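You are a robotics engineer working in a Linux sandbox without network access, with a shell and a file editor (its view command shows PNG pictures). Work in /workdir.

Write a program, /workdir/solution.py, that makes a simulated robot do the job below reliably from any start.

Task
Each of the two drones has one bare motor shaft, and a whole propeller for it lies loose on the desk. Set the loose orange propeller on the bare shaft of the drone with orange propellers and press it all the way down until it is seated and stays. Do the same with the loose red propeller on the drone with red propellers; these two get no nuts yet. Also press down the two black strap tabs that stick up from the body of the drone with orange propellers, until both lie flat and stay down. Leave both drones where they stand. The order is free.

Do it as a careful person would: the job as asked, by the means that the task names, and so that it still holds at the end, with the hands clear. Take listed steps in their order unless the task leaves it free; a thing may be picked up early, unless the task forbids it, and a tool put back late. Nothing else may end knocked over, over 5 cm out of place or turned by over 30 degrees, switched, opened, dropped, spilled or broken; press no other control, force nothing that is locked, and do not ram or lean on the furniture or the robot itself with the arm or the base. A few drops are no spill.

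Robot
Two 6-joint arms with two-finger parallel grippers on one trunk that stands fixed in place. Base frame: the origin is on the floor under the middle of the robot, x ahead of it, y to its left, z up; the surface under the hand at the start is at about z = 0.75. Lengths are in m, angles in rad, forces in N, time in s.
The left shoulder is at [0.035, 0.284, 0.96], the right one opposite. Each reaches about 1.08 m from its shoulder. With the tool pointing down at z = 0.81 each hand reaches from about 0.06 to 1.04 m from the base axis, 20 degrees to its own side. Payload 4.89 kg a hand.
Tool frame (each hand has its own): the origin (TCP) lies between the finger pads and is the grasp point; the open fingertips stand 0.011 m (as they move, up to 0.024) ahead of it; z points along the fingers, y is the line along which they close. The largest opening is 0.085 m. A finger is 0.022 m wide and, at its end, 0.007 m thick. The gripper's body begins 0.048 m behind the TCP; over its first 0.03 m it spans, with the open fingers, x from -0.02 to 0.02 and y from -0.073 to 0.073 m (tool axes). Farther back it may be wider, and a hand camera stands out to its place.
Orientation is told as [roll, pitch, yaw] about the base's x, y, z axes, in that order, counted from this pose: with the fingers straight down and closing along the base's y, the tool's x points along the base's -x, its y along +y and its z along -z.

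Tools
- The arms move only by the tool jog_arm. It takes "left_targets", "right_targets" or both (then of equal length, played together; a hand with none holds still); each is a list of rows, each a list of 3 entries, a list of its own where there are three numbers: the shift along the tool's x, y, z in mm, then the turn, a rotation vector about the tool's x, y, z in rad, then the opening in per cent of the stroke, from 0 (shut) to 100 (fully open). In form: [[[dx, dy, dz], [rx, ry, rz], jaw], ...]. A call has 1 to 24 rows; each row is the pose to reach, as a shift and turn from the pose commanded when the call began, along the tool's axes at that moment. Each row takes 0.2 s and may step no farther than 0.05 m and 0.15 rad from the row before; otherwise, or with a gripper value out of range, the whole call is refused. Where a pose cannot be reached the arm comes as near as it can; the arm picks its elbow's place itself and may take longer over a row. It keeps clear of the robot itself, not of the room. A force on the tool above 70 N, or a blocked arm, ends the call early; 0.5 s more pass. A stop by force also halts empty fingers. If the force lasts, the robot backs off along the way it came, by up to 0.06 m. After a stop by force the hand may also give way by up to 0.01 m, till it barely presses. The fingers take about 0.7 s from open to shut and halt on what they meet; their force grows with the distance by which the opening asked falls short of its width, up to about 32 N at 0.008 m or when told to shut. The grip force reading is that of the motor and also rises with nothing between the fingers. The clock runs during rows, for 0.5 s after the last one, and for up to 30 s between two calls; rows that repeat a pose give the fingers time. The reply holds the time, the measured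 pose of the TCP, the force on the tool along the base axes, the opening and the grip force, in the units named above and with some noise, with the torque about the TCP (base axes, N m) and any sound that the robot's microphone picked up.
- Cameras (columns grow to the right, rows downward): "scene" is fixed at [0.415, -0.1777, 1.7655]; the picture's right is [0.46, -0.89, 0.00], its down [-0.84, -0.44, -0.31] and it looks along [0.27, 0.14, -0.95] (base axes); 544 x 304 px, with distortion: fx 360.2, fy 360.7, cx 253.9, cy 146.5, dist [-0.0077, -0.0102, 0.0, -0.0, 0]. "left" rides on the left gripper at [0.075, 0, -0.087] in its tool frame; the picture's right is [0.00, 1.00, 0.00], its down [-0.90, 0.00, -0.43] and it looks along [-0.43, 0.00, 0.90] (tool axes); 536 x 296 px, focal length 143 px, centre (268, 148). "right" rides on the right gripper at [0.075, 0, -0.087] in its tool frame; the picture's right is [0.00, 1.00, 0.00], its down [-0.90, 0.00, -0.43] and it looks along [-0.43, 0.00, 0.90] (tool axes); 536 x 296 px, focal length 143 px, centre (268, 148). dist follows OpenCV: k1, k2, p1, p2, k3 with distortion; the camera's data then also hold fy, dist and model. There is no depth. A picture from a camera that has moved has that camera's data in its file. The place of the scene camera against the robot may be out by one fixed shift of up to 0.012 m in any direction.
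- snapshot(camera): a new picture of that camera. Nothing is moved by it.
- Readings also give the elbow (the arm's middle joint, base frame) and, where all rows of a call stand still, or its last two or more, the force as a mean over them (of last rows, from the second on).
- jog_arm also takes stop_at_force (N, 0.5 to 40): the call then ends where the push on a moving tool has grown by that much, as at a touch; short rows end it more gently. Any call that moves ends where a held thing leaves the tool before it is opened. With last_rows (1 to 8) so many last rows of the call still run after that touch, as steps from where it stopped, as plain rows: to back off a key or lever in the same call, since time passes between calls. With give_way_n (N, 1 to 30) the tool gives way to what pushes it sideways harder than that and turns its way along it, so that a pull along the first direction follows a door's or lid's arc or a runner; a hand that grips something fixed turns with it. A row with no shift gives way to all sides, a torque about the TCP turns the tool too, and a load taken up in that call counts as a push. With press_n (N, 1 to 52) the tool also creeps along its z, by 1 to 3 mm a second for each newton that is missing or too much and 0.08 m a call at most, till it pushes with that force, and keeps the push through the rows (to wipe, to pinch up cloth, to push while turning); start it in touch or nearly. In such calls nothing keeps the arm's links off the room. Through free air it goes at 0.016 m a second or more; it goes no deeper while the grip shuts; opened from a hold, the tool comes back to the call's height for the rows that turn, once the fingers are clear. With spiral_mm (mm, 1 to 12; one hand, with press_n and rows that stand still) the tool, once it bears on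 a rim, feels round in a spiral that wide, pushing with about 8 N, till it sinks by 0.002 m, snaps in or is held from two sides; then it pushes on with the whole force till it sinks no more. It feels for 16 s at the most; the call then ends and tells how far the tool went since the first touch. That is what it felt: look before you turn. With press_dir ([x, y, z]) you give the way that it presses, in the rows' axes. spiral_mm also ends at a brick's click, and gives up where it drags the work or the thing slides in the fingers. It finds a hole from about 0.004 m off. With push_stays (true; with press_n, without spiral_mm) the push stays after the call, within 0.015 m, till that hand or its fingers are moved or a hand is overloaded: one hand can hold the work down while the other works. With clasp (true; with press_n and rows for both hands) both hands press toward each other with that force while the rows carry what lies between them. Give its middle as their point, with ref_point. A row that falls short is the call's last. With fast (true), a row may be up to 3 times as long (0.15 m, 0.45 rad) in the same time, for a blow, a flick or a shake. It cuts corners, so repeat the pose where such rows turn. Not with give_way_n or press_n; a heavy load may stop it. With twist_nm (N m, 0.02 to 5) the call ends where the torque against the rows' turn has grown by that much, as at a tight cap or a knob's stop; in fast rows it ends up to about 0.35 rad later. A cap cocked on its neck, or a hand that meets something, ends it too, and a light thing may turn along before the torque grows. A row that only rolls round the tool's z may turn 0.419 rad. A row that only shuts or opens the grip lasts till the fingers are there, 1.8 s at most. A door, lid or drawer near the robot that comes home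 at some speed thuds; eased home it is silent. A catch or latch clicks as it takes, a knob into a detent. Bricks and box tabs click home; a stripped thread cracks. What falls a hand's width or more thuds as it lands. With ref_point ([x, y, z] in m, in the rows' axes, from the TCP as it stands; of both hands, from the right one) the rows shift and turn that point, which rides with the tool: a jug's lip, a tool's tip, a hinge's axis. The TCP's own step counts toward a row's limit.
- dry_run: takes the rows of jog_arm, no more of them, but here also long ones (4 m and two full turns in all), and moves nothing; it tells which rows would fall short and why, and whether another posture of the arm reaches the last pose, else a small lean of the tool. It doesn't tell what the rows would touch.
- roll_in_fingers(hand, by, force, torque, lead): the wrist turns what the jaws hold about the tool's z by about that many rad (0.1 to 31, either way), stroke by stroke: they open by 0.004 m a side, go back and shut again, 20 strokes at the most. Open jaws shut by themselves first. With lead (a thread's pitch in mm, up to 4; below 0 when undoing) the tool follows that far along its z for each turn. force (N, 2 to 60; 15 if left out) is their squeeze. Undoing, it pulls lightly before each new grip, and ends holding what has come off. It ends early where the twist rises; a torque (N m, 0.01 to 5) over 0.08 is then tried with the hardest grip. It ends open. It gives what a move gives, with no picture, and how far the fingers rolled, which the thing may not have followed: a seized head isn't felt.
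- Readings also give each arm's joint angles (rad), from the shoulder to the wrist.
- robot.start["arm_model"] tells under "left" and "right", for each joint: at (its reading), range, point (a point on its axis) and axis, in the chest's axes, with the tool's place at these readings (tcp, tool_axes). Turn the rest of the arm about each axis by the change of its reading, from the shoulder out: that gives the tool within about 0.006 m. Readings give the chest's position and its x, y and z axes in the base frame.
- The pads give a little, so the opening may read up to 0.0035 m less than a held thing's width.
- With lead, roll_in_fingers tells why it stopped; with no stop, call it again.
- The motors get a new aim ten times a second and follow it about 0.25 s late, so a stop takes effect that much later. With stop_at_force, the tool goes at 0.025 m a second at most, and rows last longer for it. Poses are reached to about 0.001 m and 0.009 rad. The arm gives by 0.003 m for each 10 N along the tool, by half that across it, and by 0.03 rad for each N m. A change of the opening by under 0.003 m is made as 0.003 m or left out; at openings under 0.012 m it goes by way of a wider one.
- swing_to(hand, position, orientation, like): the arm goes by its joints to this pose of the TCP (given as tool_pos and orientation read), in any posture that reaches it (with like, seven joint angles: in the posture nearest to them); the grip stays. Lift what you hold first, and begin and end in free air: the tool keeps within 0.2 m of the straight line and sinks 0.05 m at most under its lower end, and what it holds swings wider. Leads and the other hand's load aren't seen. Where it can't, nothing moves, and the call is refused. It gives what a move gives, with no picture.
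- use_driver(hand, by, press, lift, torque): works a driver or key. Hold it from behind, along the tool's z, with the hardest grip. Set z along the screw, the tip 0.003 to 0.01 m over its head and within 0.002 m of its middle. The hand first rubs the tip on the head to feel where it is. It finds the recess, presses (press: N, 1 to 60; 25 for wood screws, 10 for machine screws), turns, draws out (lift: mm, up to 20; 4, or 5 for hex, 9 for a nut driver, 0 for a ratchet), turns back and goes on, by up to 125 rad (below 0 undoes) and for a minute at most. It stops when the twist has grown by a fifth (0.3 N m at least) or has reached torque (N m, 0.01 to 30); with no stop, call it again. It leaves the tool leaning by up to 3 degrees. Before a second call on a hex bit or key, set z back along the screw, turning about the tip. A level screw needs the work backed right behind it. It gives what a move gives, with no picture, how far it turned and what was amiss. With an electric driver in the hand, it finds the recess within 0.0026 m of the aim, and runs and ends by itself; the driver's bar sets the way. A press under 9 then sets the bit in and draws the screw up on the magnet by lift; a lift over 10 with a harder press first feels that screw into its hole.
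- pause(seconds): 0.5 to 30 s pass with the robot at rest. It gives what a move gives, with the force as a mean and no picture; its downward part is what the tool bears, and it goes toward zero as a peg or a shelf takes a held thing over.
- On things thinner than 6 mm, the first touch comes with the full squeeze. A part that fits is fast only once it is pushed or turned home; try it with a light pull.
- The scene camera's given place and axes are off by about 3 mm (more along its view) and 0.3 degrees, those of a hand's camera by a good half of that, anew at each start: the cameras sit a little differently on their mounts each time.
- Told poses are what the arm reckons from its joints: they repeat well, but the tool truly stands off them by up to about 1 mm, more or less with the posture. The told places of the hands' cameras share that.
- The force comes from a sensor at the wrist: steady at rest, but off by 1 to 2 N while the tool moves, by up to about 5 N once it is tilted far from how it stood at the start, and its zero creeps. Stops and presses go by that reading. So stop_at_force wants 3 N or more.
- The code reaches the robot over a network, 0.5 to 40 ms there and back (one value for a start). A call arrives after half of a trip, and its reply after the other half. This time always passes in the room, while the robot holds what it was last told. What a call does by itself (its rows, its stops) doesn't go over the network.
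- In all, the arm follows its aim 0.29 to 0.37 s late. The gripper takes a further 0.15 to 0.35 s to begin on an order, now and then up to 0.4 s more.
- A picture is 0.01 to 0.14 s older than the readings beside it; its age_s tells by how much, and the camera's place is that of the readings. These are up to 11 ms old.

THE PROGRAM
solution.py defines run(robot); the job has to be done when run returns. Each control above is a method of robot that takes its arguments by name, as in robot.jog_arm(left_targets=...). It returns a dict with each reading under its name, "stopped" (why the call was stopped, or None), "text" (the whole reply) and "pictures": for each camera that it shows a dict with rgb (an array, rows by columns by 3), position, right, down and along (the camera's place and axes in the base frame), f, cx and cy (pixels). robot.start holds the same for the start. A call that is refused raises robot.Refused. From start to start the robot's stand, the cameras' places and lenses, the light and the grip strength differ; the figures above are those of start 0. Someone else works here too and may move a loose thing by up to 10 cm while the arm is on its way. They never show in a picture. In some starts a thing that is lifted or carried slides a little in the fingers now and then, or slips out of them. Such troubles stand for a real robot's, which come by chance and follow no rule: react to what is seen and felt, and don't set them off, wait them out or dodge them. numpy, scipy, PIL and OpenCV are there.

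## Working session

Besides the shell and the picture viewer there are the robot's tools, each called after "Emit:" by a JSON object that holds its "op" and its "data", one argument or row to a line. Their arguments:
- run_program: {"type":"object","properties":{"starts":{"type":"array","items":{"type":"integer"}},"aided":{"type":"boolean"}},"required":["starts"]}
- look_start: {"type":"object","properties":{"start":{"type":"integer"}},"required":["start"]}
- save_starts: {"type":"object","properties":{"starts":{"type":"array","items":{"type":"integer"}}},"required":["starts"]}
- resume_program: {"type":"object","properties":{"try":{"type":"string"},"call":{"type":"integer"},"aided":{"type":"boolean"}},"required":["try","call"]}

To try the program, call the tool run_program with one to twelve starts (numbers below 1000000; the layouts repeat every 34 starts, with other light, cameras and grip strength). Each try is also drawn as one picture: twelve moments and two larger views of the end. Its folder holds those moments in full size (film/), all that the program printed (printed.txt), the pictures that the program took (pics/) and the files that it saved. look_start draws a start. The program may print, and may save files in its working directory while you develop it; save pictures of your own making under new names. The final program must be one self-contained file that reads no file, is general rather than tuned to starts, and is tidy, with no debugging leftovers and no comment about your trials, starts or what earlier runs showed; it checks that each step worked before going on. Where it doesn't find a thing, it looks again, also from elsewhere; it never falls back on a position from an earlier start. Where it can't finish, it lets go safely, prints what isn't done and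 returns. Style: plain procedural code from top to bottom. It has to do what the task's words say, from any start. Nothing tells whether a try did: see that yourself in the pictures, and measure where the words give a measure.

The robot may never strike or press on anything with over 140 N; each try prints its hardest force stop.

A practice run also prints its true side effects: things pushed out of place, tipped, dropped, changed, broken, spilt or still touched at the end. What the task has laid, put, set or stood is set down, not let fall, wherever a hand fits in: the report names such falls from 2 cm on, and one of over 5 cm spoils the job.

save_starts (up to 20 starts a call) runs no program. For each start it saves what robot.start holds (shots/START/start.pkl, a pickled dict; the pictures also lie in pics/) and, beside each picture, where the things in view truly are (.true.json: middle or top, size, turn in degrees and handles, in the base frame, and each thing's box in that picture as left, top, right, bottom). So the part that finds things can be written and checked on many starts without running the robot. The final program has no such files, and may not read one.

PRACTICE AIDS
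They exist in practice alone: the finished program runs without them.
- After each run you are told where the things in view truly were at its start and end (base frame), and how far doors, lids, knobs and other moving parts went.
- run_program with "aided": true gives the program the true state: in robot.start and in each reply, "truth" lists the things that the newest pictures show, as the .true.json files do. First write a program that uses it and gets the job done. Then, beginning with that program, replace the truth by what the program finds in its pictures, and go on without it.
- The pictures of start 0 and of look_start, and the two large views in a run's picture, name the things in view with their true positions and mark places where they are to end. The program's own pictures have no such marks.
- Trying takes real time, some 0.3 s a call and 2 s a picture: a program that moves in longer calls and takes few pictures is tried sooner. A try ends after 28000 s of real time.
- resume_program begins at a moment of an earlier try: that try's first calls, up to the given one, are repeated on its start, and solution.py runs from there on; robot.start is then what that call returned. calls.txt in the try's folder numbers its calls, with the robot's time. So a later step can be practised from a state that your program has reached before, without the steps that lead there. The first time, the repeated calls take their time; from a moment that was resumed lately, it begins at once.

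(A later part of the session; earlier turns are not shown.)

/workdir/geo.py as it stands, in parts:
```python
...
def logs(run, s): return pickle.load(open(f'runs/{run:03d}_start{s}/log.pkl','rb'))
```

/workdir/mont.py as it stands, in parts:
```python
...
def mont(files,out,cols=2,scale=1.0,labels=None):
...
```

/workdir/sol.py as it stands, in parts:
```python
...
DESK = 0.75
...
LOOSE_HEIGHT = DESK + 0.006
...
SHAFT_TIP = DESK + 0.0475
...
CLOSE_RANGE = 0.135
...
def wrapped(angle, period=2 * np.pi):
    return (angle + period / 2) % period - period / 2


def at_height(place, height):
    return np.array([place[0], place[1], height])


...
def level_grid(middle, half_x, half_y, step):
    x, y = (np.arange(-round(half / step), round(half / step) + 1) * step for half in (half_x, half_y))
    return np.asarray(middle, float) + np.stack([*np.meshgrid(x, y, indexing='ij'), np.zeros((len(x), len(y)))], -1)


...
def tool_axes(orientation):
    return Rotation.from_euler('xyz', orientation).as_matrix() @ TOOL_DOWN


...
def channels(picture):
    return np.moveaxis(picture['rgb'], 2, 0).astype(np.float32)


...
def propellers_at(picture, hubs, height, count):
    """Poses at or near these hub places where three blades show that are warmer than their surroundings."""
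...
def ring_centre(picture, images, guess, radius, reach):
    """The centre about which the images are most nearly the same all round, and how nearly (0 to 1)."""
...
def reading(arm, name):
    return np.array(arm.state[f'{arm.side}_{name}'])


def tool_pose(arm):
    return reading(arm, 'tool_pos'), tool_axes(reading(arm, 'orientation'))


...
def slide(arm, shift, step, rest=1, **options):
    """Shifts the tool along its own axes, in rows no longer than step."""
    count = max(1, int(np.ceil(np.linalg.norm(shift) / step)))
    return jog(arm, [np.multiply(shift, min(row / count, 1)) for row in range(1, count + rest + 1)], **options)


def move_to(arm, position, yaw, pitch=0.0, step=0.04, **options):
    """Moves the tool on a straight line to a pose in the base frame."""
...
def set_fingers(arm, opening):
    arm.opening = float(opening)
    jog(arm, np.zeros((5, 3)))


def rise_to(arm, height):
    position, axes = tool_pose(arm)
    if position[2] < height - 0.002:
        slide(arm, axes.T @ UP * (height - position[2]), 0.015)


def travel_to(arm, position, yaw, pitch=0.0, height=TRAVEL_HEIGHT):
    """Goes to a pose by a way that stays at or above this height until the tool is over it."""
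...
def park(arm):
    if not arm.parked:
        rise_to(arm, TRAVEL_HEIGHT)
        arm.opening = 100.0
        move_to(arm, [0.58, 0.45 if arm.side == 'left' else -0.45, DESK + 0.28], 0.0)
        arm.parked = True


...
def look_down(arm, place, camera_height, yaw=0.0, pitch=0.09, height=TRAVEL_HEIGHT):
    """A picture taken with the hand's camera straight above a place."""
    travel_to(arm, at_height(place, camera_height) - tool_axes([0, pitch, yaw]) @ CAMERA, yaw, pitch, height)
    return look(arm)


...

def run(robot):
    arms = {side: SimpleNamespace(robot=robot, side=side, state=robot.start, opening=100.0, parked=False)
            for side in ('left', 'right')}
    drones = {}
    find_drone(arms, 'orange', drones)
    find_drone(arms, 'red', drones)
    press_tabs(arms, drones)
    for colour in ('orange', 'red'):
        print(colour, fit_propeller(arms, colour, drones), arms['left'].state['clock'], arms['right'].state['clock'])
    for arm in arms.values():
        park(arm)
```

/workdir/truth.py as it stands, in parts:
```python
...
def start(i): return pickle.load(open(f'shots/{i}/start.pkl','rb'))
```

Emit:
{"op": "run_program", "data": {
  "starts": [0,1,2,4],
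  "aided": true
}}

```text
start 0: the program ran to its end; ended at 568 s after 410 calls; force stops 0; side effects: none; picture: runs/023_start0/film.png
truly, at the start (base frame, m): amber drone nose port motor middle [0.745, -0.255, 0.776], turned to -0.0 degrees (shut 0.0, open 360.0); red drone nose starboard motor middle [0.765, 0.159, 0.776], turned to 0.0 degrees (shut 0.0, open 360.0); amber drone nose strap tab middle [0.839, -0.125, 0.808], turned to 70.0 degrees (shut 0.0, open 70.0); amber drone tail strap tab middle [0.864, -0.251, 0.817], turned to 70.0 degrees (shut 0.0, open 70.0); amber nose port propeller middle [0.75, -0.446, 0.757], turned -90.0 degrees; drone video goggles middle [0.793, -0.642, 0.801], turned -20.0 degrees; red drone nose strap tab middle [0.827, 0.097, 0.796], turned to -0.0 degrees (shut 0.0, open 70.0); red nose port propeller middle [0.74, -0.031, 0.786], turned -89.0 degrees; red drone nose battery strap middle [0.822, 0.072, 0.79], slid to -0.0 (shut -0.003, open 0.003); red drone nose port motor middle [0.736, -0.019, 0.775], turned to 0.3 degrees (shut 0.0, open 360.0); red nose starboard propeller middle [0.763, 0.321, 0.754], turned -90.0 degrees; red-propeller drone middle [0.817, 0.059, 0.777], turned -99.0 degrees; padded pouch middle [0.92, -0.427, 0.77]; amber tail port propeller middle [0.868, -0.271, 0.788], turned -90.0 degrees; amber drone tail port motor middle [0.877, -0.278, 0.776], turned to -0.0 degrees (shut 0.0, open 360.0); red drone tail battery strap middle [0.861, 0.04, 0.792], slid to -0.0 (shut -0.003, open 0.003)
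truly, at the end (base frame, m): amber drone nose port motor middle [0.746, -0.256, 0.774], turned to -5.4 degrees (shut 0.0, open 360.0); red drone nose starboard motor middle [0.766, 0.159, 0.776], turned to -30.4 degrees (shut 0.0, open 360.0); amber drone nose strap tab middle [0.833, -0.156, 0.811], turned to -0.0 degrees (shut 0.0, open 70.0); amber drone tail strap tab middle [0.869, -0.217, 0.812], turned to -0.0 degrees (shut 0.0, open 70.0); amber nose port propeller middle [0.73, -0.259, 0.785], turned -167.0 degrees; drone video goggles middle [0.793, -0.642, 0.801], turned -20.0 degrees; amber tail port propeller middle [0.869, -0.27, 0.79], turned -89.0 degrees; amber drone tail port motor middle [0.879, -0.277, 0.778], turned to -0.0 degrees (shut 0.0, open 360.0); padded pouch middle [0.92, -0.427, 0.77]; amber drone nose battery strap middle [0.83, -0.179, 0.798], slid to 0.0002 (shut -0.003, open 0.003); amber-propeller drone middle [0.825, -0.175, 0.778], turned -98.0 degrees; red nose starboard propeller middle [0.706, 0.099, 0.768], turned -44.0 degrees
truly, parts that move: amber drone nose port motor turns from 0 (shut) to 360 (open) degrees: -0 at the start, -5.4 to -0 on the way, -5.4 at the end; red drone nose starboard motor turns from 0 (shut) to 360 (open) degrees: 0 at the start, -30.4 to 0 on the way, -30.4 at the end; amber drone nose strap tab turns from 0 (shut) to 70 (open) degrees: 70 at the start, -0 to 70 on the way, -0 at the end; amber drone tail strap tab turns from 0 (shut) to 70 (open) degrees: 70 at the start, -0 to 70 on the way, -0 at the end; red drone nose strap tab turns from 0 (shut) to 70 (open) degrees: -0 at the start, -0 to -0 on the way, -0 at the end; red drone nose battery strap slides from -3 (shut) to 3 (open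) mm: -0 at the start, -0 to -0 on the way, -0 at the end; red drone nose port motor turns from 0 (shut) to 360 (open) degrees: 0.3 at the start, 0.3 to 0.8 on the way, 0.8 at the end; amber drone tail port motor turns from 0 (shut) to 360 (open) degrees: -0 at the start, -0 to -0 on the way, -0 at the end
 159.5 797.5] 0.88
  probe left 2 [-0.65 -0.42] [-0.52 -0.73] depth 1.4 miss slid [ 0.78 -0.25] 0.0129
  shaft [765.1 159.6 797.5] 0.93
  probe left 3 [-0.03 -0.63] [ 0.3  -0.68] depth 1.5 miss slid [1.04 0.1 ] 0.0129
  shaft [765.1 159.8 797.5] 0.91
  probe left 4 [-0.26  0.1 ] [-0.4  -0.29] depth 1.4 miss slid [0.91 0.14] 0.0129
  shaft [765.3 159.6 797.5] 0.93
  probe left 5 [0.49 0.41] [0.21 0.46] depth 1.2 miss slid [0.91 0.12] 0.0129
  shaft [765.4 159.6 797.5] 0.93
  probe left 6 [1.05 0.4 ] [0.92 0.06] depth 1.5 miss slid [0.67 0.06] 0.0129
  shaft [765.5 159.6 797.5] 0.94
  probe left 7 [ 1.31 -0.36] [ 0.92 -0.5 ] depth 1.0 miss slid [1.03 0.31] 0.0123
  drone [ 0.8187  0.0621 -0.1895] [0.87 0.12 0.81 0.97]
  tab nose 9.703293
  tab tail 55.78794
  propeller red [0.7606    0.3339375 0.01875  ]
  hole [761.3 333.8 756. ] 0.97
  down 0.7741 [-1.17 -0.09] 38.2
  shut 0.0135 [10.88  0.96] [9.71 0.87] 35.2
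  lifted 0.0135 [11.33  0.76] [10.15  0.67] 41.0
  shaft [765.4 159.7 797.5] 0.88
  probe left 0 [-0.44  0.49] [-0.44  0.13] depth 1.4 miss slid [ 1.2  -0.34] 0.0135
  shaft [765.2 159.5 797.5] 0.93
  probe left 1 [ 0.55 -0.83] [ 0.52 -0.25] depth 1.2 miss slid [1.26 0.04] 0.0132
  shaft [765.  159.6 797.5] 0.79
  probe left 2 [-0.22 -0.39] [-0.55 -0.62] depth 1.4 miss slid [ 1.71 -0.1 ] 0.0132
  shaft [765.4 159.6 797.5] 0.88
  probe left 3 [-0.02  0.11] [-0.1 -0.3] depth 1.4 miss slid [ 1.51 -0.01] 0.0132
  shaft [765.6 159.5 797.5] 0.86
  probe left 4 [0.56 0.46] [0.59 0.24] depth 1.4 miss slid [ 1.3  -0.21] 0.0132
  shaft [765.7 159.8 797.5] 0.84
  probe left 5 [0.68 0.29] [0.29 0.15] depth 1.3 miss slid [ 1.1  -0.12] 0.0132
  shaft [765.6 159.9 797.5] 0.89
  probe left 6 [-0.83 -0.15] [-0.77 -0.23] depth 1.3 miss slid [ 1.04 -0.06] 0.0132
  shaft [765.7 159.9 797.5] 0.89
  probe left 7 [ 0.17 -0.07] [ 0.14 -0.21] depth 1.5 miss slid [ 1.11 -0.17] 0.0132
  shaft [765.3 159.4 797.5] 0.94
  probe left 8 [ 0.83 -0.06] [ 1.03 -0.57] depth 1.5 miss slid [ 1.67 -0.44] 0.0132
  STOP stopped in row 3 (left hand): the held thing left the tool; the commanded pose is now the measured one [0.8263 0.2014 0.8414] 0.0
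  shaft [765.6 159.6 797.5] 0.9
  drone [ 0.8195  0.0602 -0.1783] [0.86 0.15 0.68 0.79]
  tab nose 5.332718
  tab tail 50.39936
  propeller red [0.70255    0.098575   1.50463974]
  drone [ 0.8166  0.0589 -0.197 ] [0.85 0.13 0.74 0.97]
  tab nose 1.2856522
  tab tail 58.390327
  propeller red [0.706575   0.107775   1.58176608]
red False 562.6 92.4

start 1: the program ran to its end; ended at 503 s after 352 calls; force stops 0; side effects: none; picture: runs/023_start1/film.png
truly, at the start (base frame, m): amber drone nose port motor middle [0.695, -0.155, 0.776], turned to -0.0 degrees (shut 0.0, open 360.0); red drone nose starboard motor middle [0.715, 0.259, 0.776], turned to 0.0 degrees (shut 0.0, open 360.0); amber drone nose strap tab middle [0.789, -0.025, 0.808], turned to 70.0 degrees (shut 0.0, open 70.0); amber drone tail strap tab middle [0.814, -0.151, 0.817], turned to 70.0 degrees (shut 0.0, open 70.0); amber nose port propeller middle [0.7, -0.346, 0.757], turned -90.0 degrees; red nose port propeller middle [0.69, 0.069, 0.786], turned -89.0 degrees; red drone nose port motor middle [0.686, 0.081, 0.775], turned to 0.3 degrees (shut 0.0, open 360.0); red drone nose strap tab middle [0.777, 0.197, 0.796], turned to -0.0 degrees (shut 0.0, open 70.0); red drone nose battery strap middle [0.772, 0.172, 0.79], slid to -0.0 (shut -0.003, open 0.003); red-propeller drone middle [0.767, 0.159, 0.777], turned -99.0 degrees; amber nose starboard propeller middle [0.727, 0.038, 0.788], turned -90.0 degrees; amber drone nose starboard motor middle [0.723, 0.026, 0.776], turned to -0.1 degrees (shut 0.0, open 360.0); amber tail port propeller middle [0.818, -0.171, 0.788], turned -90.0 degrees; amber drone nose battery strap middle [0.781, -0.08, 0.797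], slid to -0.0 (shut -0.003, open 0.003); red drone tail strap tab middle [0.807, 0.115, 0.797], turned to -0.0 degrees (shut 0.0, open 70.0); red drone tail battery strap middle [0.812, 0.14, 0.792], slid to -0.0 (shut -0.003, open 0.003)
truly, at the end (base frame, m): amber drone nose port motor middle [0.688, -0.152, 0.776], turned to 105.4 degrees (shut 0.0, open 360.0); red drone nose starboard motor middle [0.717, 0.26, 0.776], turned to -11.7 degrees (shut 0.0, open 360.0); amber drone nose strap tab middle [0.783, -0.057, 0.81], turned to -0.0 degrees (shut 0.0, open 70.0); amber drone tail strap tab middle [0.815, -0.121, 0.81], turned to -0.0 degrees (shut 0.0, open 70.0); drone video goggles middle [0.743, -0.542, 0.801], turned -20.0 degrees; red nose starboard propeller middle [0.708, 0.253, 0.786], turned -107.0 degrees; tied strap bundle middle [0.831, 0.298, 0.77], turned -88.0 degrees; red drone nose strap tab middle [0.777, 0.197, 0.796], turned to -0.0 degrees (shut 0.0, open 70.0); amber nose port propeller middle [0.698, -0.164, 0.789], turned -51.0 degrees; padded pouch middle [0.87, -0.327, 0.77]; red drone nose battery strap middle [0.773, 0.172, 0.79], slid to -0.0001 (shut -0.003, open 0.003); propeller nut middle [0.849, 0.235, 0.793], turned -91.0 degrees; red tail starboard propeller middle [0.846, 0.248, 0.786], turned -91.0 degrees; red drone tail starboard motor middle [0.849, 0.235, 0.776], turned to 0.2 degrees (shut 0.0, open 360.0); red-propeller drone middle [0.767, 0.159, 0.777], turned -100.0 degrees; amber tail port propeller middle [0.811, -0.173, 0.788], turned -93.0 degrees
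truly, parts that move: amber drone nose port motor turns from 0 (shut) to 360 (open) degrees: -0 at the start, -23.4 to 127.6 on the way, 105.4 at the end; red drone nose starboard motor turns from 0 (shut) to 360 (open) degrees: 0 at the start, -11.8 to 0 on the way, -11.7 at the end; amber drone nose strap tab turns from 0 (shut) to 70 (open) degrees: 70 at the start, -0 to 70 on the way, -0 at the end; amber drone tail strap tab turns from 0 (shut) to 70 (open) degrees: 70 at the start, -0 to 70 on the way, -0 at the end; red drone nose port motor turns from 0 (shut) to 360 (open) degrees: 0.3 at the start, 0.3 to 0.3 on the way, 0.3 at the end; red drone nose strap tab turns from 0 (shut) to 70 (open) degrees: -0 at the start, -0 to -0 on the way, -0 at the end; red drone nose battery strap slides from -3 (shut) to 3 (open) mm: -0 at the start, -0.1 to -0 on the way, -0.1 at the end; amber drone nose starboard motor turns from 0 (shut) to 360 (open) degrees: -0.1 at the start, -3.4 to -0.1 on the way, -3.4 at the end
 lifted 0.0136 [ 9.38 -0.66] [11.   -0.17] 29.0
  shaft [ 688.3 -154.   797.5] 0.96
  probe right 0 [-0.47 -0.46] [-0.11 -0.24] depth 4.8 miss slid [-0.12 -0.49] 0.0136
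  shaft [ 688.  -153.9  797.5] 0.98
  probe right 1 [ 0.47 -0.01] [ 0.74 -0.21] depth 4.9 miss slid [-0.1  -0.77] 0.0136
  shaft [ 687.8 -153.7  797.5] 0.96
  probe right 2 [0.14 0.89] [0.22 0.44] depth 4.8 miss slid [-0.33 -0.65] 0.0136
  shaft [ 688.1 -153.9  797.5] 0.96
  probe right 3 [-0.2  0.1] [-0.21 -0.04] depth 5.1 miss slid [-0.38 -0.82] 0.0136
  shaft [ 687.8 -153.7  797.5] 0.98
  probe right 4 [-0.32 -0.17] [-0.15 -0.2 ] depth 5.1 miss slid [-0.16 -0.54] 0.0136
  shaft [ 687.8 -153.6  797.5] 0.96
  probe right 5 [ 0.36 -0.18] [ 0.52 -0.21] depth 4.9 miss slid [-0.1  -0.77] 0.0136
  shaft [ 687.4 -153.3  797.5] 0.97
  probe right 6 [-0.8   0.32] [-0.69  0.38] depth 4.8 miss slid [-0.25 -0.81] 0.0136
  shaft [ 686.4 -152.8  797.5] 0.95
  probe right 7 [0.6  0.05] [0.77 0.02] depth 5.6 miss slid [-0.2  -0.86] 0.0136
  shaft [ 686.1 -152.5  797.5] 0.97
  probe right 8 [0.5  0.81] [0.7  0.91] depth 3.7 miss slid [-1.25 -0.51] 0.0136
  shaft [ 686.2 -152.   797.5] 0.98
  probe right 9 [-1.63  0.28] [-1.69 -0.36] depth 7.1 IN slid [-1.35 -0.28] 0.0133
  press depth 9.8 False 0.0133
  press depth 10.1 False 0.0133
orange False 17.9 375.9
  drone [ 0.7692  0.1589 -0.1708] [0.78 0.18 0.74 0.86]
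  tab nose 30.267738
  tab tail 39.256126
  propeller red [0.7194375  0.42825    0.80650804]
  hole [719.7 430.1 756. ] 0.97
  down 0.7746 [-0.63  0.21] 45.3
  shut 0.0133 [13.32 -0.42] [12.69 -0.21] 41.7
  lifted 0.0133 [13.39  0.04] [12.76  0.25] 49.7
  shaft [716.1 259.5 797.5] 0.97
  drone [ 0.7698  0.1589 -0.1745] [0.79 0.17 0.73 0.86]
  tab nose 27.670876
  tab tail 38.6454
  propeller red [0.7025375  0.4270875  0.44387902]
  hole [703.7 426.9 756. ] 0.97
  down 0.7748 [-0.81  0.25] 42.9
  shut 0.0136 [12.39 -0.07] [11.58  0.17] 32.6
  lifted 0.0136 [12.68 -0.26] [ 1.187e+01 -1.000e-02] 42.0
  shaft [716.2 259.7 797.5] 0.9
  probe left 0 [-0.25  0.18] [-0.39  0.2 ] depth 2.6 miss slid [0.16 0.09] 0.0136
  shaft [715.5 259.9 797.5] 0.9
  probe left 1 [ 0.2  -0.57] [ 0.23 -0.93] depth 1.7 miss slid [-0.18  0.25] 0.0136
  shaft [715.6 259.8 797.5] 0.88
  probe left 2 [0.85 0.35] [0.71 0.38] depth 2.0 miss slid [ 0.25 -0.01] 0.0136
  shaft [715.6 260.2 797.5] 0.87
  probe left 3 [ 0.08 -0.37] [ 0.13 -0.09] depth 7.7 IN slid [-0.09  0.31] 0.0136
  press depth 18.9 True 0.0136
red True 498.6 380.5

start 2: the program ran to its end; ended at 566 s after 414 calls; force stops 0; side effects: none; picture: runs/023_start2/film.png
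truly, at the start (base frame, m): amber drone nose port motor middle [0.745, -0.205, 0.776], turned to -0.0 degrees (shut 0.0, open 360.0); red drone nose starboard motor middle [0.765, 0.209, 0.776], turned to 0.0 degrees (shut 0.0, open 360.0); amber drone nose strap tab middle [0.839, -0.075, 0.808], turned to 70.0 degrees (shut 0.0, open 70.0); amber drone tail strap tab middle [0.864, -0.201, 0.817], turned to 70.0 degrees (shut 0.0, open 70.0); amber nose port propeller middle [0.75, -0.396, 0.757], turned -90.0 degrees; red drone nose strap tab middle [0.827, 0.147, 0.796], turned to -0.0 degrees (shut 0.0, open 70.0); red drone nose battery strap middle [0.822, 0.122, 0.79], slid to -0.0 (shut -0.003, open 0.003); red nose port propeller middle [0.74, 0.019, 0.786], turned -89.0 degrees; amber drone nose battery strap middle [0.831, -0.13, 0.797], slid to -0.0 (shut -0.003, open 0.003); red drone nose port motor middle [0.736, 0.031, 0.775], turned to 0.3 degrees (shut 0.0, open 360.0); red-propeller drone middle [0.817, 0.109, 0.777], turned -99.0 degrees; amber-propeller drone middle [0.825, -0.126, 0.777], turned -99.0 degrees; red drone tail battery strap middle [0.861, 0.09, 0.792], slid to -0.0 (shut -0.003, open 0.003); amber tail port propeller middle [0.868, -0.221, 0.788], turned -90.0 degrees; red drone tail strap tab middle [0.857, 0.065, 0.797], turned to -0.0 degrees (shut 0.0, open 70.0); red nose starboard propeller middle [0.763, 0.371, 0.754], turned -90.0 degrees
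truly, at the end (base frame, m): amber drone nose port motor middle [0.745, -0.206, 0.776], turned to -5.4 degrees (shut 0.0, open 360.0); red drone nose starboard motor middle [0.767, 0.209, 0.776], turned to 15.2 degrees (shut 0.0, open 360.0); amber drone nose strap tab middle [0.834, -0.106, 0.81], turned to -0.0 degrees (shut 0.0, open 70.0); amber drone tail strap tab middle [0.87, -0.167, 0.81], turned to -0.0 degrees (shut 0.0, open 70.0); drone video goggles middle [0.793, -0.592, 0.801], turned -20.0 degrees; amber nose port propeller middle [0.758, -0.215, 0.788], turned -37.0 degrees; red nose starboard propeller middle [0.758, 0.203, 0.785], turned -106.0 degrees; padded pouch middle [0.92, -0.377, 0.77]; amber tail port propeller middle [0.869, -0.22, 0.788], turned -89.0 degrees; tied strap bundle middle [0.881, 0.247, 0.77], turned -88.0 degrees
truly, parts that move: amber drone nose port motor turns from 0 (shut) to 360 (open) degrees: -0 at the start, -30.4 to 0.8 on the way, -5.4 at the end; red drone nose starboard motor turns from 0 (shut) to 360 (open) degrees: 0 at the start, 0 to 17.2 on the way, 15.2 at the end; amber drone nose strap tab turns from 0 (shut) to 70 (open) degrees: 70 at the start, -0 to 70 on the way, -0 at the end; amber drone tail strap tab turns from 0 (shut) to 70 (open) degrees: 70 at the start, -0 to 70 on the way, -0 at the end; red drone nose strap tab turns from 0 (shut) to 70 (open) degrees: -0 at the start, -0 to -0 on the way, -0 at the end; red drone nose battery strap slides from -3 (shut) to 3 (open) mm: -0 at the start, -0 to -0 on the way, -0 at the end; amber drone nose battery strap slides from -3 (shut) to 3 (open) mm: -0 at the start, -0 to 0.3 on the way, 0.3 at the end; red drone nose port motor turns from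 0 (shut) to 360 (open) degrees: 0.3 at the start, 0.3 to 0.3 on the way, 0.3 at the end
05.2  797.5] 0.97
  probe right 7 [ 0.25 -0.19] [ 0.43 -0.43] depth 0.5 miss slid [-0.81 -0.97] 0.0137
  shaft [ 743.9 -206.3  797.5] 0.88
  probe right 8 [-0.38 -0.5 ] [-0.3  -0.44] depth 1.5 miss slid [-1.43 -0.74] 0.0137
  shaft [ 743.7 -206.   797.5] 0.95
  probe right 9 [-0.74  0.61] [-0.88  0.68] depth 1.5 miss slid [-0.84 -0.72] 0.0137
  shaft [ 744.  -206.1  797.5] 0.91
  probe right 10 [0.29 0.85] [0.56 0.88] depth 1.0 miss slid [-1.26 -0.67] 0.0137
  shaft [ 743.9 -206.   797.5] 0.96
  probe right 11 [0.22 0.53] [0.1  0.25] depth 1.9 miss slid [-1.07 -0.75] 0.0137
  shaft [ 743.5 -205.7  797.5] 0.92
  probe right 12 [ 0.77 -0.34] [ 0.82 -0.92] depth 0.8 miss slid [-1.06 -0.68] 0.0137
  shaft [ 743.3 -205.3  797.5] 0.95
  probe right 13 [-0.45  0.27] [-0.28  0.66] depth 1.1 miss slid [-0.52 -0.73] 0.0137
  drone [ 0.8225 -0.1269 -0.152 ] [0.12 0.94 0.93 0.65]
  tab nose 113.83651
  tab tail 122.73267
  propeller orange [ 0.738325  -0.3855625  0.6918817]
  hole [ 739.8 -383.9  756. ] 0.93
  down 0.7781 [0.32 0.11] 20.4
  shut 0.0137 [11.72 -0.36] [12.04 -0.25] 16.0
  lifted 0.0137 [11.71 -0.31] [12.04 -0.2 ] 17.9
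  shaft [ 741.4 -197.6  797.5] 0.53
  drone [ 0.8228 -0.1267 -0.152 ] [0.12 0.93 0.91 0.55]
  tab nose 110.475914
  tab tail 115.892006
  propeller orange [ 0.7371375  -0.3804875   0.76275804]
  hole [ 739.  -379.1  756. ] 0.92
  down 0.7783 [ 0.35 -0.19] 18.2
  shut 0.0137 [12.51 -0.06] [12.86 -0.24] 17.5
  lifted 0.0137 [11.55 -0.33] [11.9  -0.52] 19.6
  shaft [ 743.1 -205.5  797.5] 0.95
  probe right 0 [-0.07 -0.08] [-0.22  0.02] depth 1.1 miss slid [ 0.97 -0.24] 0.0137
  shaft [ 743.1 -205.5  797.5] 0.96
  probe right 1 [0.66 0.07] [ 0.59 -0.35] depth 0.4 miss slid [ 0.59 -0.58] 0.0137
  shaft [ 742.9 -205.5  797.5] 0.94
  probe right 2 [-0.26  0.14] [-0.4   0.16] depth 7.0 IN slid [ 0.81 -0.36] 0.0137
  press depth 16.3 True 0.0137
orange True 20.9 503.6
  drone [ 0.8173  0.1088 -0.1933] [0.82 0.16 0.83 0.94]
  tab nose 18.261673
  tab tail 40.83172
  propeller red [0.767675   0.378175   0.81275804]
  hole [768.5 379.8 756. ] 0.98
  down 0.7751 [-1.33  0.02] 46.3
  shut 0.0137 [13.64  0.96] [12.3   0.97] 41.4
  lifted 0.0137 [13.78  0.85] [12.45  0.87] 51.6
  shaft [764.9 209.3 797.5] 0.86
  probe left 0 [-0.9   0.66] [-0.82  0.58] depth 3.2 miss slid [-0.01  0.17] 0.0137
  shaft [765.2 209.5 797.5] 0.93
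  probe left 1 [ 0.07 -0.11] [0.2  0.59] depth 7.7 IN slid [-0.05  0.07] 0.0137
  press depth 18.2 True 0.0137
red True 561.8 507.9

start 4: the program ran to its end; ended at 260 s after 191 calls; force stops 0; side effects: none; picture: runs/023_start4/film.png
truly, at the start (base frame, m): amber drone nose port motor middle [0.745, -0.255, 0.776], turned to -0.0 degrees (shut 0.0, open 360.0); red drone nose starboard motor middle [0.765, 0.159, 0.776], turned to 0.0 degrees (shut 0.0, open 360.0); amber drone nose strap tab middle [0.839, -0.125, 0.808], turned to 70.0 degrees (shut 0.0, open 70.0); amber drone tail strap tab middle [0.864, -0.251, 0.817], turned to 70.0 degrees (shut 0.0, open 70.0); amber nose port propeller middle [0.75, -0.446, 0.757], turned -90.0 degrees; amber drone nose battery strap middle [0.831, -0.18, 0.797], slid to -0.0 (shut -0.003, open 0.003); amber tail port propeller middle [0.868, -0.271, 0.788], turned -90.0 degrees; amber drone tail port motor middle [0.877, -0.278, 0.776], turned to -0.0 degrees (shut 0.0, open 360.0); amber drone tail battery strap middle [0.873, -0.196, 0.797], slid to -0.0 (shut -0.003, open 0.003); amber-propeller drone middle [0.825, -0.176, 0.777], turned -99.0 degrees; red drone nose strap tab middle [0.827, 0.097, 0.796], turned to -0.0 degrees (shut 0.0, open 70.0); red nose starboard propeller middle [0.763, 0.321, 0.754], turned -90.0 degrees; red nose port propeller middle [0.74, -0.031, 0.786], turned -89.0 degrees; red drone nose battery strap middle [0.822, 0.072, 0.79], slid to -0.0 (shut -0.003, open 0.003); red drone nose port motor middle [0.736, -0.019, 0.775], turned to 0.3 degrees (shut 0.0, open 360.0); padded pouch middle [0.92, -0.427, 0.77]
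truly, at the end (base frame, m): red drone nose starboard motor middle [0.767, 0.159, 0.776], turned to -0.7 degrees (shut 0.0, open 360.0); amber drone nose strap tab middle [0.834, -0.157, 0.81], turned to -0.0 degrees (shut 0.0, open 70.0); amber drone tail strap tab middle [0.87, -0.218, 0.81], turned to -0.0 degrees (shut 0.0, open 70.0); amber nose port propeller middle [0.73, -0.258, 0.788], turned -171.0 degrees; drone video goggles middle [0.793, -0.642, 0.801], turned -20.0 degrees; amber tail port propeller middle [0.869, -0.27, 0.788], turned -89.0 degrees; red nose starboard propeller middle [0.757, 0.153, 0.786], turned -109.0 degrees; padded pouch middle [0.92, -0.427, 0.77]; amber drone nose battery strap middle [0.831, -0.18, 0.797], slid to 0.0002 (shut -0.003, open 0.003); amber-propeller drone middle [0.825, -0.176, 0.777], turned -98.0 degrees
truly, parts that move: amber drone nose port motor turns from 0 (shut) to 360 (open) degrees: -0 at the start, -23.2 to -0 on the way, -17.8 at the end; red drone nose starboard motor turns from 0 (shut) to 360 (open) degrees: 0 at the start, -0.7 to 0.1 on the way, -0.7 at the end; amber drone nose strap tab turns from 0 (shut) to 70 (open) degrees: 70 at the start, -0 to 70 on the way, -0 at the end; amber drone tail strap tab turns from 0 (shut) to 70 (open) degrees: 70 at the start, -0 to 70 on the way, -0 at the end; amber drone nose battery strap slides from -3 (shut) to 3 (open) mm: -0 at the start, -0 to 0.2 on the way, 0.2 at the end; amber drone tail port motor turns from 0 (shut) to 360 (open) degrees: -0 at the start, -0 to -0 on the way, -0 at the end; amber drone tail battery strap slides from -3 (shut) to 3 (open) mm: -0 at the start, -0 to 0.5 on the way, 0.5 at the end; red drone nose strap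 tab turns from 0 (shut) to 70 (open) degrees: -0 at the start, -0 to -0 on the way, -0 at the end
b tail 70.07695
  pressed nose [ 0.8341 -0.1625  0.8426] True
  pressed tail [ 0.8699 -0.2163  0.8395] True
  drone [ 0.8243 -0.1781 -0.167 ] [0.15 0.98 0.95 0.97]
  tab nose 127.82679
  tab tail 120.07416
  drone [ 0.8245 -0.1781 -0.1633] [0.13 0.98 0.95 0.97]
  tab nose 131.67184
  tab tail 132.49146
  propeller orange [ 0.74715    -0.4348375   0.50225536]
  hole [ 749.1 -433.3  756. ] 0.97
  down 0.7776 [ 0.66 -0.13] 30.2
  shut 0.0136 [12.97 -2.5 ] [13.63 -2.64] 28.5
  lifted 0.0136 [12.87 -2.23] [13.53 -2.36] 31.6
  shaft [ 743.1 -255.8  797.5] 0.99
  probe right 0 [ 0.39 -0.14] [ 0.38 -0.64] depth 0.1 miss slid [-0.49  0.32] 0.0136
  shaft [ 743.2 -255.9  797.5] 0.98
  probe right 1 [-0.3  -0.37] [-0.46 -0.42] depth 0.9 miss slid [-0.6  -0.03] 0.0136
  shaft [ 742.1 -256.3  797.5] 0.94
  probe right 2 [-0.4   0.42] [-0.44  0.77] depth 1.1 miss slid [-0.51  0.12] 0.0136
  shaft [ 742.2 -256.2  797.5] 0.97
  probe right 3 [ 0.11 -0.01] [-0.15  0.18] depth 1.2 miss slid [-0.69  0.15] 0.0136
  shaft [ 742.  -256.   797.5] 0.92
  probe right 4 [ 1.06 -0.12] [0.85 0.39] depth 1.1 miss slid [-0.17  0.  ] 0.0136
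  shaft [ 742.2 -256.4  797.5] 0.99
  probe right 5 [ 0.19 -0.09] [-0.35  0.19] depth 1.3 miss slid [-0.67  0.23] 0.0136
  shaft [ 742.1 -256.2  797.5] 0.98
  probe right 6 [-0.97 -0.28] [-1.58  0.16] depth 1.0 miss slid [-0.37  0.16] 0.0136
  shaft [ 742.3 -256.   797.5] 0.98
  probe right 7 [0.41 0.45] [0.1  0.71] depth 1.3 miss slid [-0.41  0.14] 0.0136
  shaft [ 742.3 -256.2  797.5] 0.95
  probe right 8 [-0.64 -0.12] [-0.67  0.15] depth 0.8 miss slid [-0.85  0.28] 0.0136
  shaft [ 742.1 -256.2  797.5] 0.97
  probe right 9 [-0.75  0.61] [-0.67  0.71] depth 0.7 miss slid [-0.57  0.21] 0.0136
  shaft [ 742.1 -256.3  797.5] 0.98
  probe right 10 [ 0.72 -0.03] [ 0.16 -0.44] depth 0.9 miss slid [-0.35  0.12] 0.0136
  shaft [ 742.1 -256.2  797.5] 0.98
  probe right 11 [ 0.56 -1.  ] [ 0.46 -0.69] depth 7.8 IN slid [-0.59  0.  ] 0.0136
  press depth 16.6 True 0.0136
orange True 19.0 209.1
  drone [ 0.8154  0.0565 -0.1858] [0.84 0.14 0.66 0.96]
  tab nose 14.168083
  tab tail 61.7882
  propeller red [0.7685     0.32705    0.80650804]
  hole [770.3 327.5 756. ] 0.97
  down 0.7751 [-0.12  0.08] 42.5
  shut 0.0136 [12.25 -1.76] [12.13 -1.69] 36.6
  lifted 0.0136 [12.55 -1.78] [12.43 -1.7 ] 44.0
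  shaft [765.6 156.8 797.5] 0.85
  probe left 0 [-0.04 -0.09] [-0.45 -0.37] depth 7.4 IN slid [-0.17  0.01] 0.0136
  press depth 18.2 True 0.0136
red True 255.4 213.3
```

```bash
cd /workdir; python - <<'E'
from geo import logs
import numpy as np
L=logs(9,3)
for e in L[8:14]: print(e['tag'],e['r']['right_force'],e['r']['right_ft_torque'],e['r']['left_force'],e['r']['left_ft_torque'])
print(L[13]['r']['text'])
E
grep -n "" runs/023_start4/calls.txt | sed -n 40,75p | awk '{printf "%s %s %s; ",$1,$2,$4}'; ls runs/023_start4/pics | grep png | tr '\n' ' '
```

```text
search [-0.1, 0.7, -0.4] [-0.11, 0.0, 0.02] [0.6, -0.2, 1.1] [0.02, 0.1, 0.0]
prop top [-1.1, 0.9, -0.4] [-0.13, -0.14, 0.04] [0.9, -0.1, 1.3] [0.02, 0.13, 0.0]
pregrasp [-0.1, 1.0, 0.3] [-0.14, -0.01, 0.0] [0.5, -0.1, 0.8] [0.02, 0.06, 0.0]
down [-0.3, 0.3, 0.2] [-0.03, -0.04, 0.03] [0.9, 0.6, 1.1] [-0.09, 0.13, 0.01]
held [-0.3, 0.3, -0.4] [-0.04, -0.03, 0.0] [0.6, 0.2, 0.7] [-0.01, 0.09, 0.0]
carried [0.2, 0.3, -0.2] [-0.05, 0.02, 0.01] [0.4, 0.0, 0.5] [0.01, 0.07, 0.01]
clock: 59.2
left_tool_pos: [0.58, 0.4498, 1.0303]
left_orientation: [0.0, 0.005, -0.002]
left_force: [0.4, 0.0, 0.5]
left_ft_torque: [0.01, 0.07, 0.01]
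left_grip_width: 0.0853
left_grip_force: 0.0
left_joint angles: [-0.316, 0.068, 0.0, 1.791, 1.854, 1.573, -0.318]
left_elbow: [0.0891, 0.4221, 1.3839]
right_tool_pos: [0.7048, -0.2043, 0.8347]
right_orientation: [-0.002, 0.0, 0.003]
right_force: [0.2, 0.3, -0.2]
right_ft_torque: [-0.05, 0.02, 0.01]
right_grip_width: 0.0136
right_grip_force: 26.6
right_joint angles: [0.126, 0.623, 0.0, 1.569, 2.194, 1.573, 0.12]
right_elbow: [0.305, -0.3818, 1.3049]
right joints allow a turn about the tool's z of: [2.793, -3.142]
chest position: [0.0001, -0.0001, 0.9599]
chest axes: [[1.0, 0.0, 0.0], [0.0, 1.0, 0.0], [0.0, 0.0, 1.0]]
40:40 57.3 jog_arm; 41:41 59.3 jog_arm; 42:42 59.3 snapshot; 43:43 60.5 jog_arm; 44:44 60.6 snapshot; 45:45 62.4 jog_arm; 46:46 65.6 jog_arm; 47:47 66.7 jog_arm; 48:48 66.7 snapshot; 49:49 68.4 jog_arm; 50:50 69.4 jog_arm; 51:51 70.9 jog_arm; 52:52 72.3 jog_arm; 53:53 73.7 jog_arm; 54:54 75.9 jog_arm; 55:55 77.1 jog_arm; 56:56 78.4 jog_arm; 57:57 78.4 snapshot; 58:58 80.1 jog_arm; 59:59 81.2 jog_arm; 60:60 82.6 jog_arm; 61:61 84.0 jog_arm; 62:62 85.4 jog_arm; 63:63 87.7 jog_arm; 64:64 89.0 jog_arm; 65:65 90.3 jog_arm; 66:66 90.3 snapshot; 67:67 92.1 jog_arm; 68:68 93.1 jog_arm; 69:69 94.5 jog_arm; 70:70 96.0 jog_arm; 71:71 97.4 jog_arm; 72:72 99.7 jog_arm; 73:73 100.9 jog_arm; 74:74 102.2 jog_arm; 75:75 102.2 snapshot; 000_left.png 000_right.png 000_scene.png 003_right.png 006_right.png 008_right.png 012_left.png 014_left.png 016_left.png 033_right.png 035_right.png 038_right.png 043_right.png 047_right.png 051_right.png 053_right.png 058_right.png 069_right.png 080_right.png 091_right.png 101_right.png 112_right.png 122_right.png 133_right.png 142_right.png 152_right.png 163_right.png 173_right.png 188_left.png 190_left.png 192_left.png 194_left.png 198_left.png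 203_left.png 206_left.png 208_left.png 213_left.png 
```

```bash
cd /workdir; cat > rp.py <<'E'
import json,glob,cv2,numpy as np
CAM=np.array([0.075,0,-0.087])
def load(f):
    d=json.load(open(f[:-4]+'.json')); d={k:(np.array(v) if isinstance(v,list) else v) for k,v in d.items()}
    d['rgb']=cv2.imread(f)[...,::-1].copy(); d['name']=f.split('/')[-1][:-4]
    if 'scene' not in f:
        y=d['right']; z=0.9026*d['along']-0.4303*d['down']; z/=np.linalg.norm(z); x=np.cross(y,z); d['R']=np.c_[x,y,z]; d['tcp']=d['position']-d['R']@CAM
    return d
def pics(run,s,cam=''):
    return [load(f) for f in sorted(glob.glob(f'runs/{run:03d}_start{s}/pics/*{cam}.png'))]
def handcrop(p,k=7):
    im=p['rgb'][138:186,244:292]
    return cv2.resize(im[...,::-1],None,fx=k,fy=k,interpolation=cv2.INTER_CUBIC)
E
cat > v1.py <<'E'
from rp import *; from mont import mont
ims=[];lab=[]
for s,cam,sel in ((2,'right',None),(1,'right',None),(0,'left',None)):
    P=[p for p in pics(23,s,cam) if p['tcp'][2]<0.85 and abs(p['tcp'][2]-0.798)>0.003]
    idx=[0,1,2,3,5,len(P)-1] if s!=1 else [0,1,2,3,len(P)-3,len(P)-1]
    print(s,[(p['name'][:3],round(p['tcp'][2],3)) for p in P][:40:3])
    for i in idx: ims.append(handcrop(P[i],5)); lab.append(f"{s} {P[i]['name'][:3]} {P[i]['tcp'][2]:.3f}")
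mont(ims,'view/a.png',6,1,lab)
E
python v1.py
```

```text
2 [('047', np.float64(0.779)), ('058', np.float64(0.843)), ('091', np.float64(0.843)), ('120', np.float64(0.844)), ('151', np.float64(0.842)), ('189', np.float64(0.78)), ('199', np.float64(0.843)), ('226', np.float64(0.842)), ('255', np.float64(0.843)), ('284', np.float64(0.844)), ('313', np.float64(0.843)), ('352', np.float64(0.78)), ('378', np.float64(0.78)), ('388', np.float64(0.843))]
1 [('044', np.float64(0.779)), ('055', np.float64(0.842)), ('084', np.float64(0.843)), ('112', np.float64(0.843)), ('144', np.float64(0.843)), ('173', np.float64(0.843)), ('205', np.float64(0.793)), ('229', np.float64(0.843)), ('258', np.float64(0.842)), ('283', np.float64(0.843))]
0 [('097', np.float64(0.774)), ('107', np.float64(0.842)), ('138', np.float64(0.842)), ('185', np.float64(0.774)), ('194', np.float64(0.842)), ('240', np.float64(0.774)), ('249', np.float64(0.842)), ('275', np.float64(0.842)), ('301', np.float64(0.842)), ('346', np.float64(0.774)), ('362', np.float64(0.842)), ('391', np.float64(0.842)), ('416', np.float64(0.842))]
```

View /workdir/view/a.png

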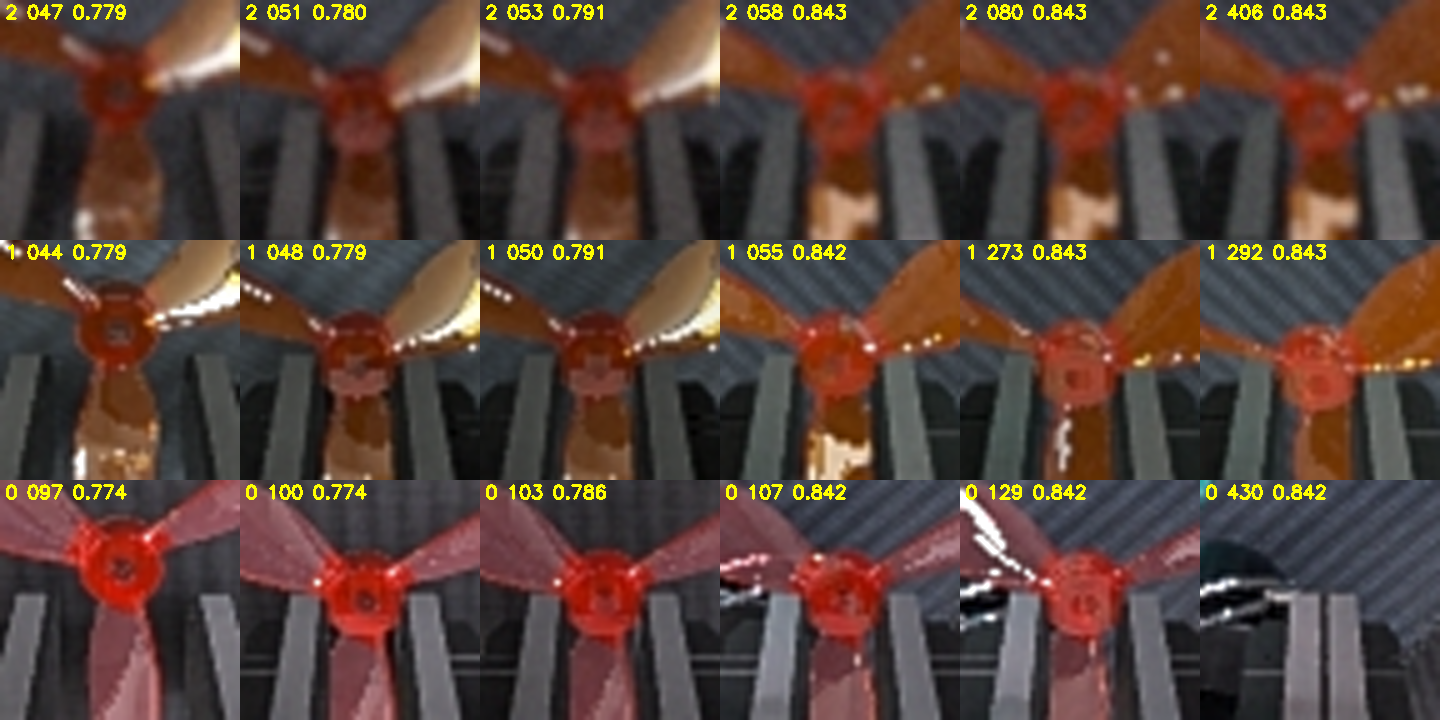

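```bash
cd /workdir; cat > mk.sh <<'E'
#!/bin/bash
# solution = sol.py without run() + experiment
python - "$1" <<'P'
import sys
s=open('/workdir/sol.py').read(); s=s[:s.index('def run(robot)')]
open('/workdir/solution.py','w').write(s+open('/workdir/dev.py').read()+open('/workdir/'+sys.argv[1]).read())
P
E
chmod +x mk.sh; cat > dev.py <<'E'
import pickle
np.set_printoptions(precision=2, suppress=True)
K = {}
def look(arm):
    r = arm.robot.snapshot(camera=arm.side)
    for t in r.get('truth') or []: K[t['name']] = t
    return r['pictures'][arm.side]
def hole_in(picture, guess):
    red, green, _ = channels(picture)
    return ring_centre(picture, [red - green], guess, 0.0048, 0.004)[0]
def setup(robot):
    T = {t['name']: t for t in robot.start['truth']}
    o = np.array(T['amber drone nose port motor']['centre']) - [0.745, -0.255, 0.776]
    arms = {side: SimpleNamespace(robot=robot, side=side, state=robot.start, opening=100.0, parked=False) for side in ('left', 'right')}
    jobs = [SimpleNamespace(arm=arms['right'], hub=o + [0.750, -0.431, 0.756], blade=np.radians(30), shaft=o + [0.745, -0.255, SHAFT_TIP], name='amber nose port propeller', pose=np.r_[o[:2] + [0.8253, -0.176], -0.162], floor=0.753),
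            SimpleNamespace(arm=arms['left'], hub=o + [0.7695, 0.3295, 0.756], blade=np.radians(44), shaft=o + [0.7653, 0.1592, SHAFT_TIP], name='red nose starboard propeller', pose=np.r_[o[:2] + [0.8165, 0.059], -0.166], floor=0.750)]
    return arms, jobs
def tru(name):
    t = K.get(name, {}); return t.get('centre'), t.get('yaw'), t.get('tilt'), t.get('foot_top_z')
E
cat > e20.py <<'E'
def top_view(arm, hub, yaw):
    p = look_down(arm, hub, DESK + CLOSE_RANGE, yaw, 0.0, 0.80)
    pose, score = propellers_at(p, level_grid(hub, 0.012, 0.012, 0.004).reshape(-1, 3), LOOSE_HEIGHT, 1)[0]
    return hole_in(p, at_height(pose, LOOSE_HEIGHT)), pose[2], tool_pose(arm)[1]
def run(robot):
    arms, jobs = setup(robot)
    for j in jobs:
        arm = j.arm; hub = j.hub
        travel_to(arm, at_height(hub, 0.88), 0)
        A = []; b = []
        for yaw in np.radians([-120, -60, 0, 60, 120]):
            rise_to(arm, 0.80); hub, ang, R = top_view(arm, hub, yaw); A.append(np.c_[np.eye(2), R[:2, :2]]); b.append(hub[:2])
        x, *_ = np.linalg.lstsq(np.vstack(A), np.hstack(b), rcond=None); c = np.r_[x[2:], 0]
        print(arm.side, 'c', c[:2] * 1000, 'res', (np.vstack(A) @ x - np.hstack(b)) * 1000, 'hub', (x[:2] - j.hub[:2]) * 1000)
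        yaw = j.blade - np.pi / 2
        for k in range(3):
            hub, ang, R = top_view(arm, hub, yaw); yaw = yaw + wrapped(ang - np.pi / 2 - yaw, 2 * np.pi / 3); true = hub - R @ c
            R = tool_axes([0, 0, yaw]); p = true + R @ [0, 0.0255, 0]
            move_to(arm, at_height(p, j.floor + 0.025), yaw)
            move_to(arm, at_height(p, j.floor + 0.005), yaw, step=0.003, stop_at_force=4); z = reading(arm, 'tool_pos')[2]
            slide(arm, [0, 0, -0.0045], 0.005); look(arm); set_fingers(arm, 0); look(arm)
            p0, R0 = tool_pose(arm); w = reading(arm, 'grip_width'); F = reading(arm, 'force')
            slide(arm, [0, 0, -0.02], 0.01); look(arm); t = tru(j.name); w2 = reading(arm, 'grip_width')
            slide(arm, [0, 0, 0.02], 0.01); p0, R0 = tool_pose(arm); set_fingers(arm, 100); slide(arm, [0, 0, -0.025], 0.02)
            hub, ang, R = top_view(arm, hub, yaw)
            print(' touch %.1f' % ((z - j.floor) * 1000), 'w', w, w2, 'F', F, 'held', (R0.T @ (hub - R @ c - p0))[:2] * 1000, 'turn %.1f' % np.degrees(wrapped(ang - np.pi / 2 - yaw, 2 * np.pi / 3)), t[2:])
        park(arm)
E
./mk.sh e20.py
```

```text
(no output)
```

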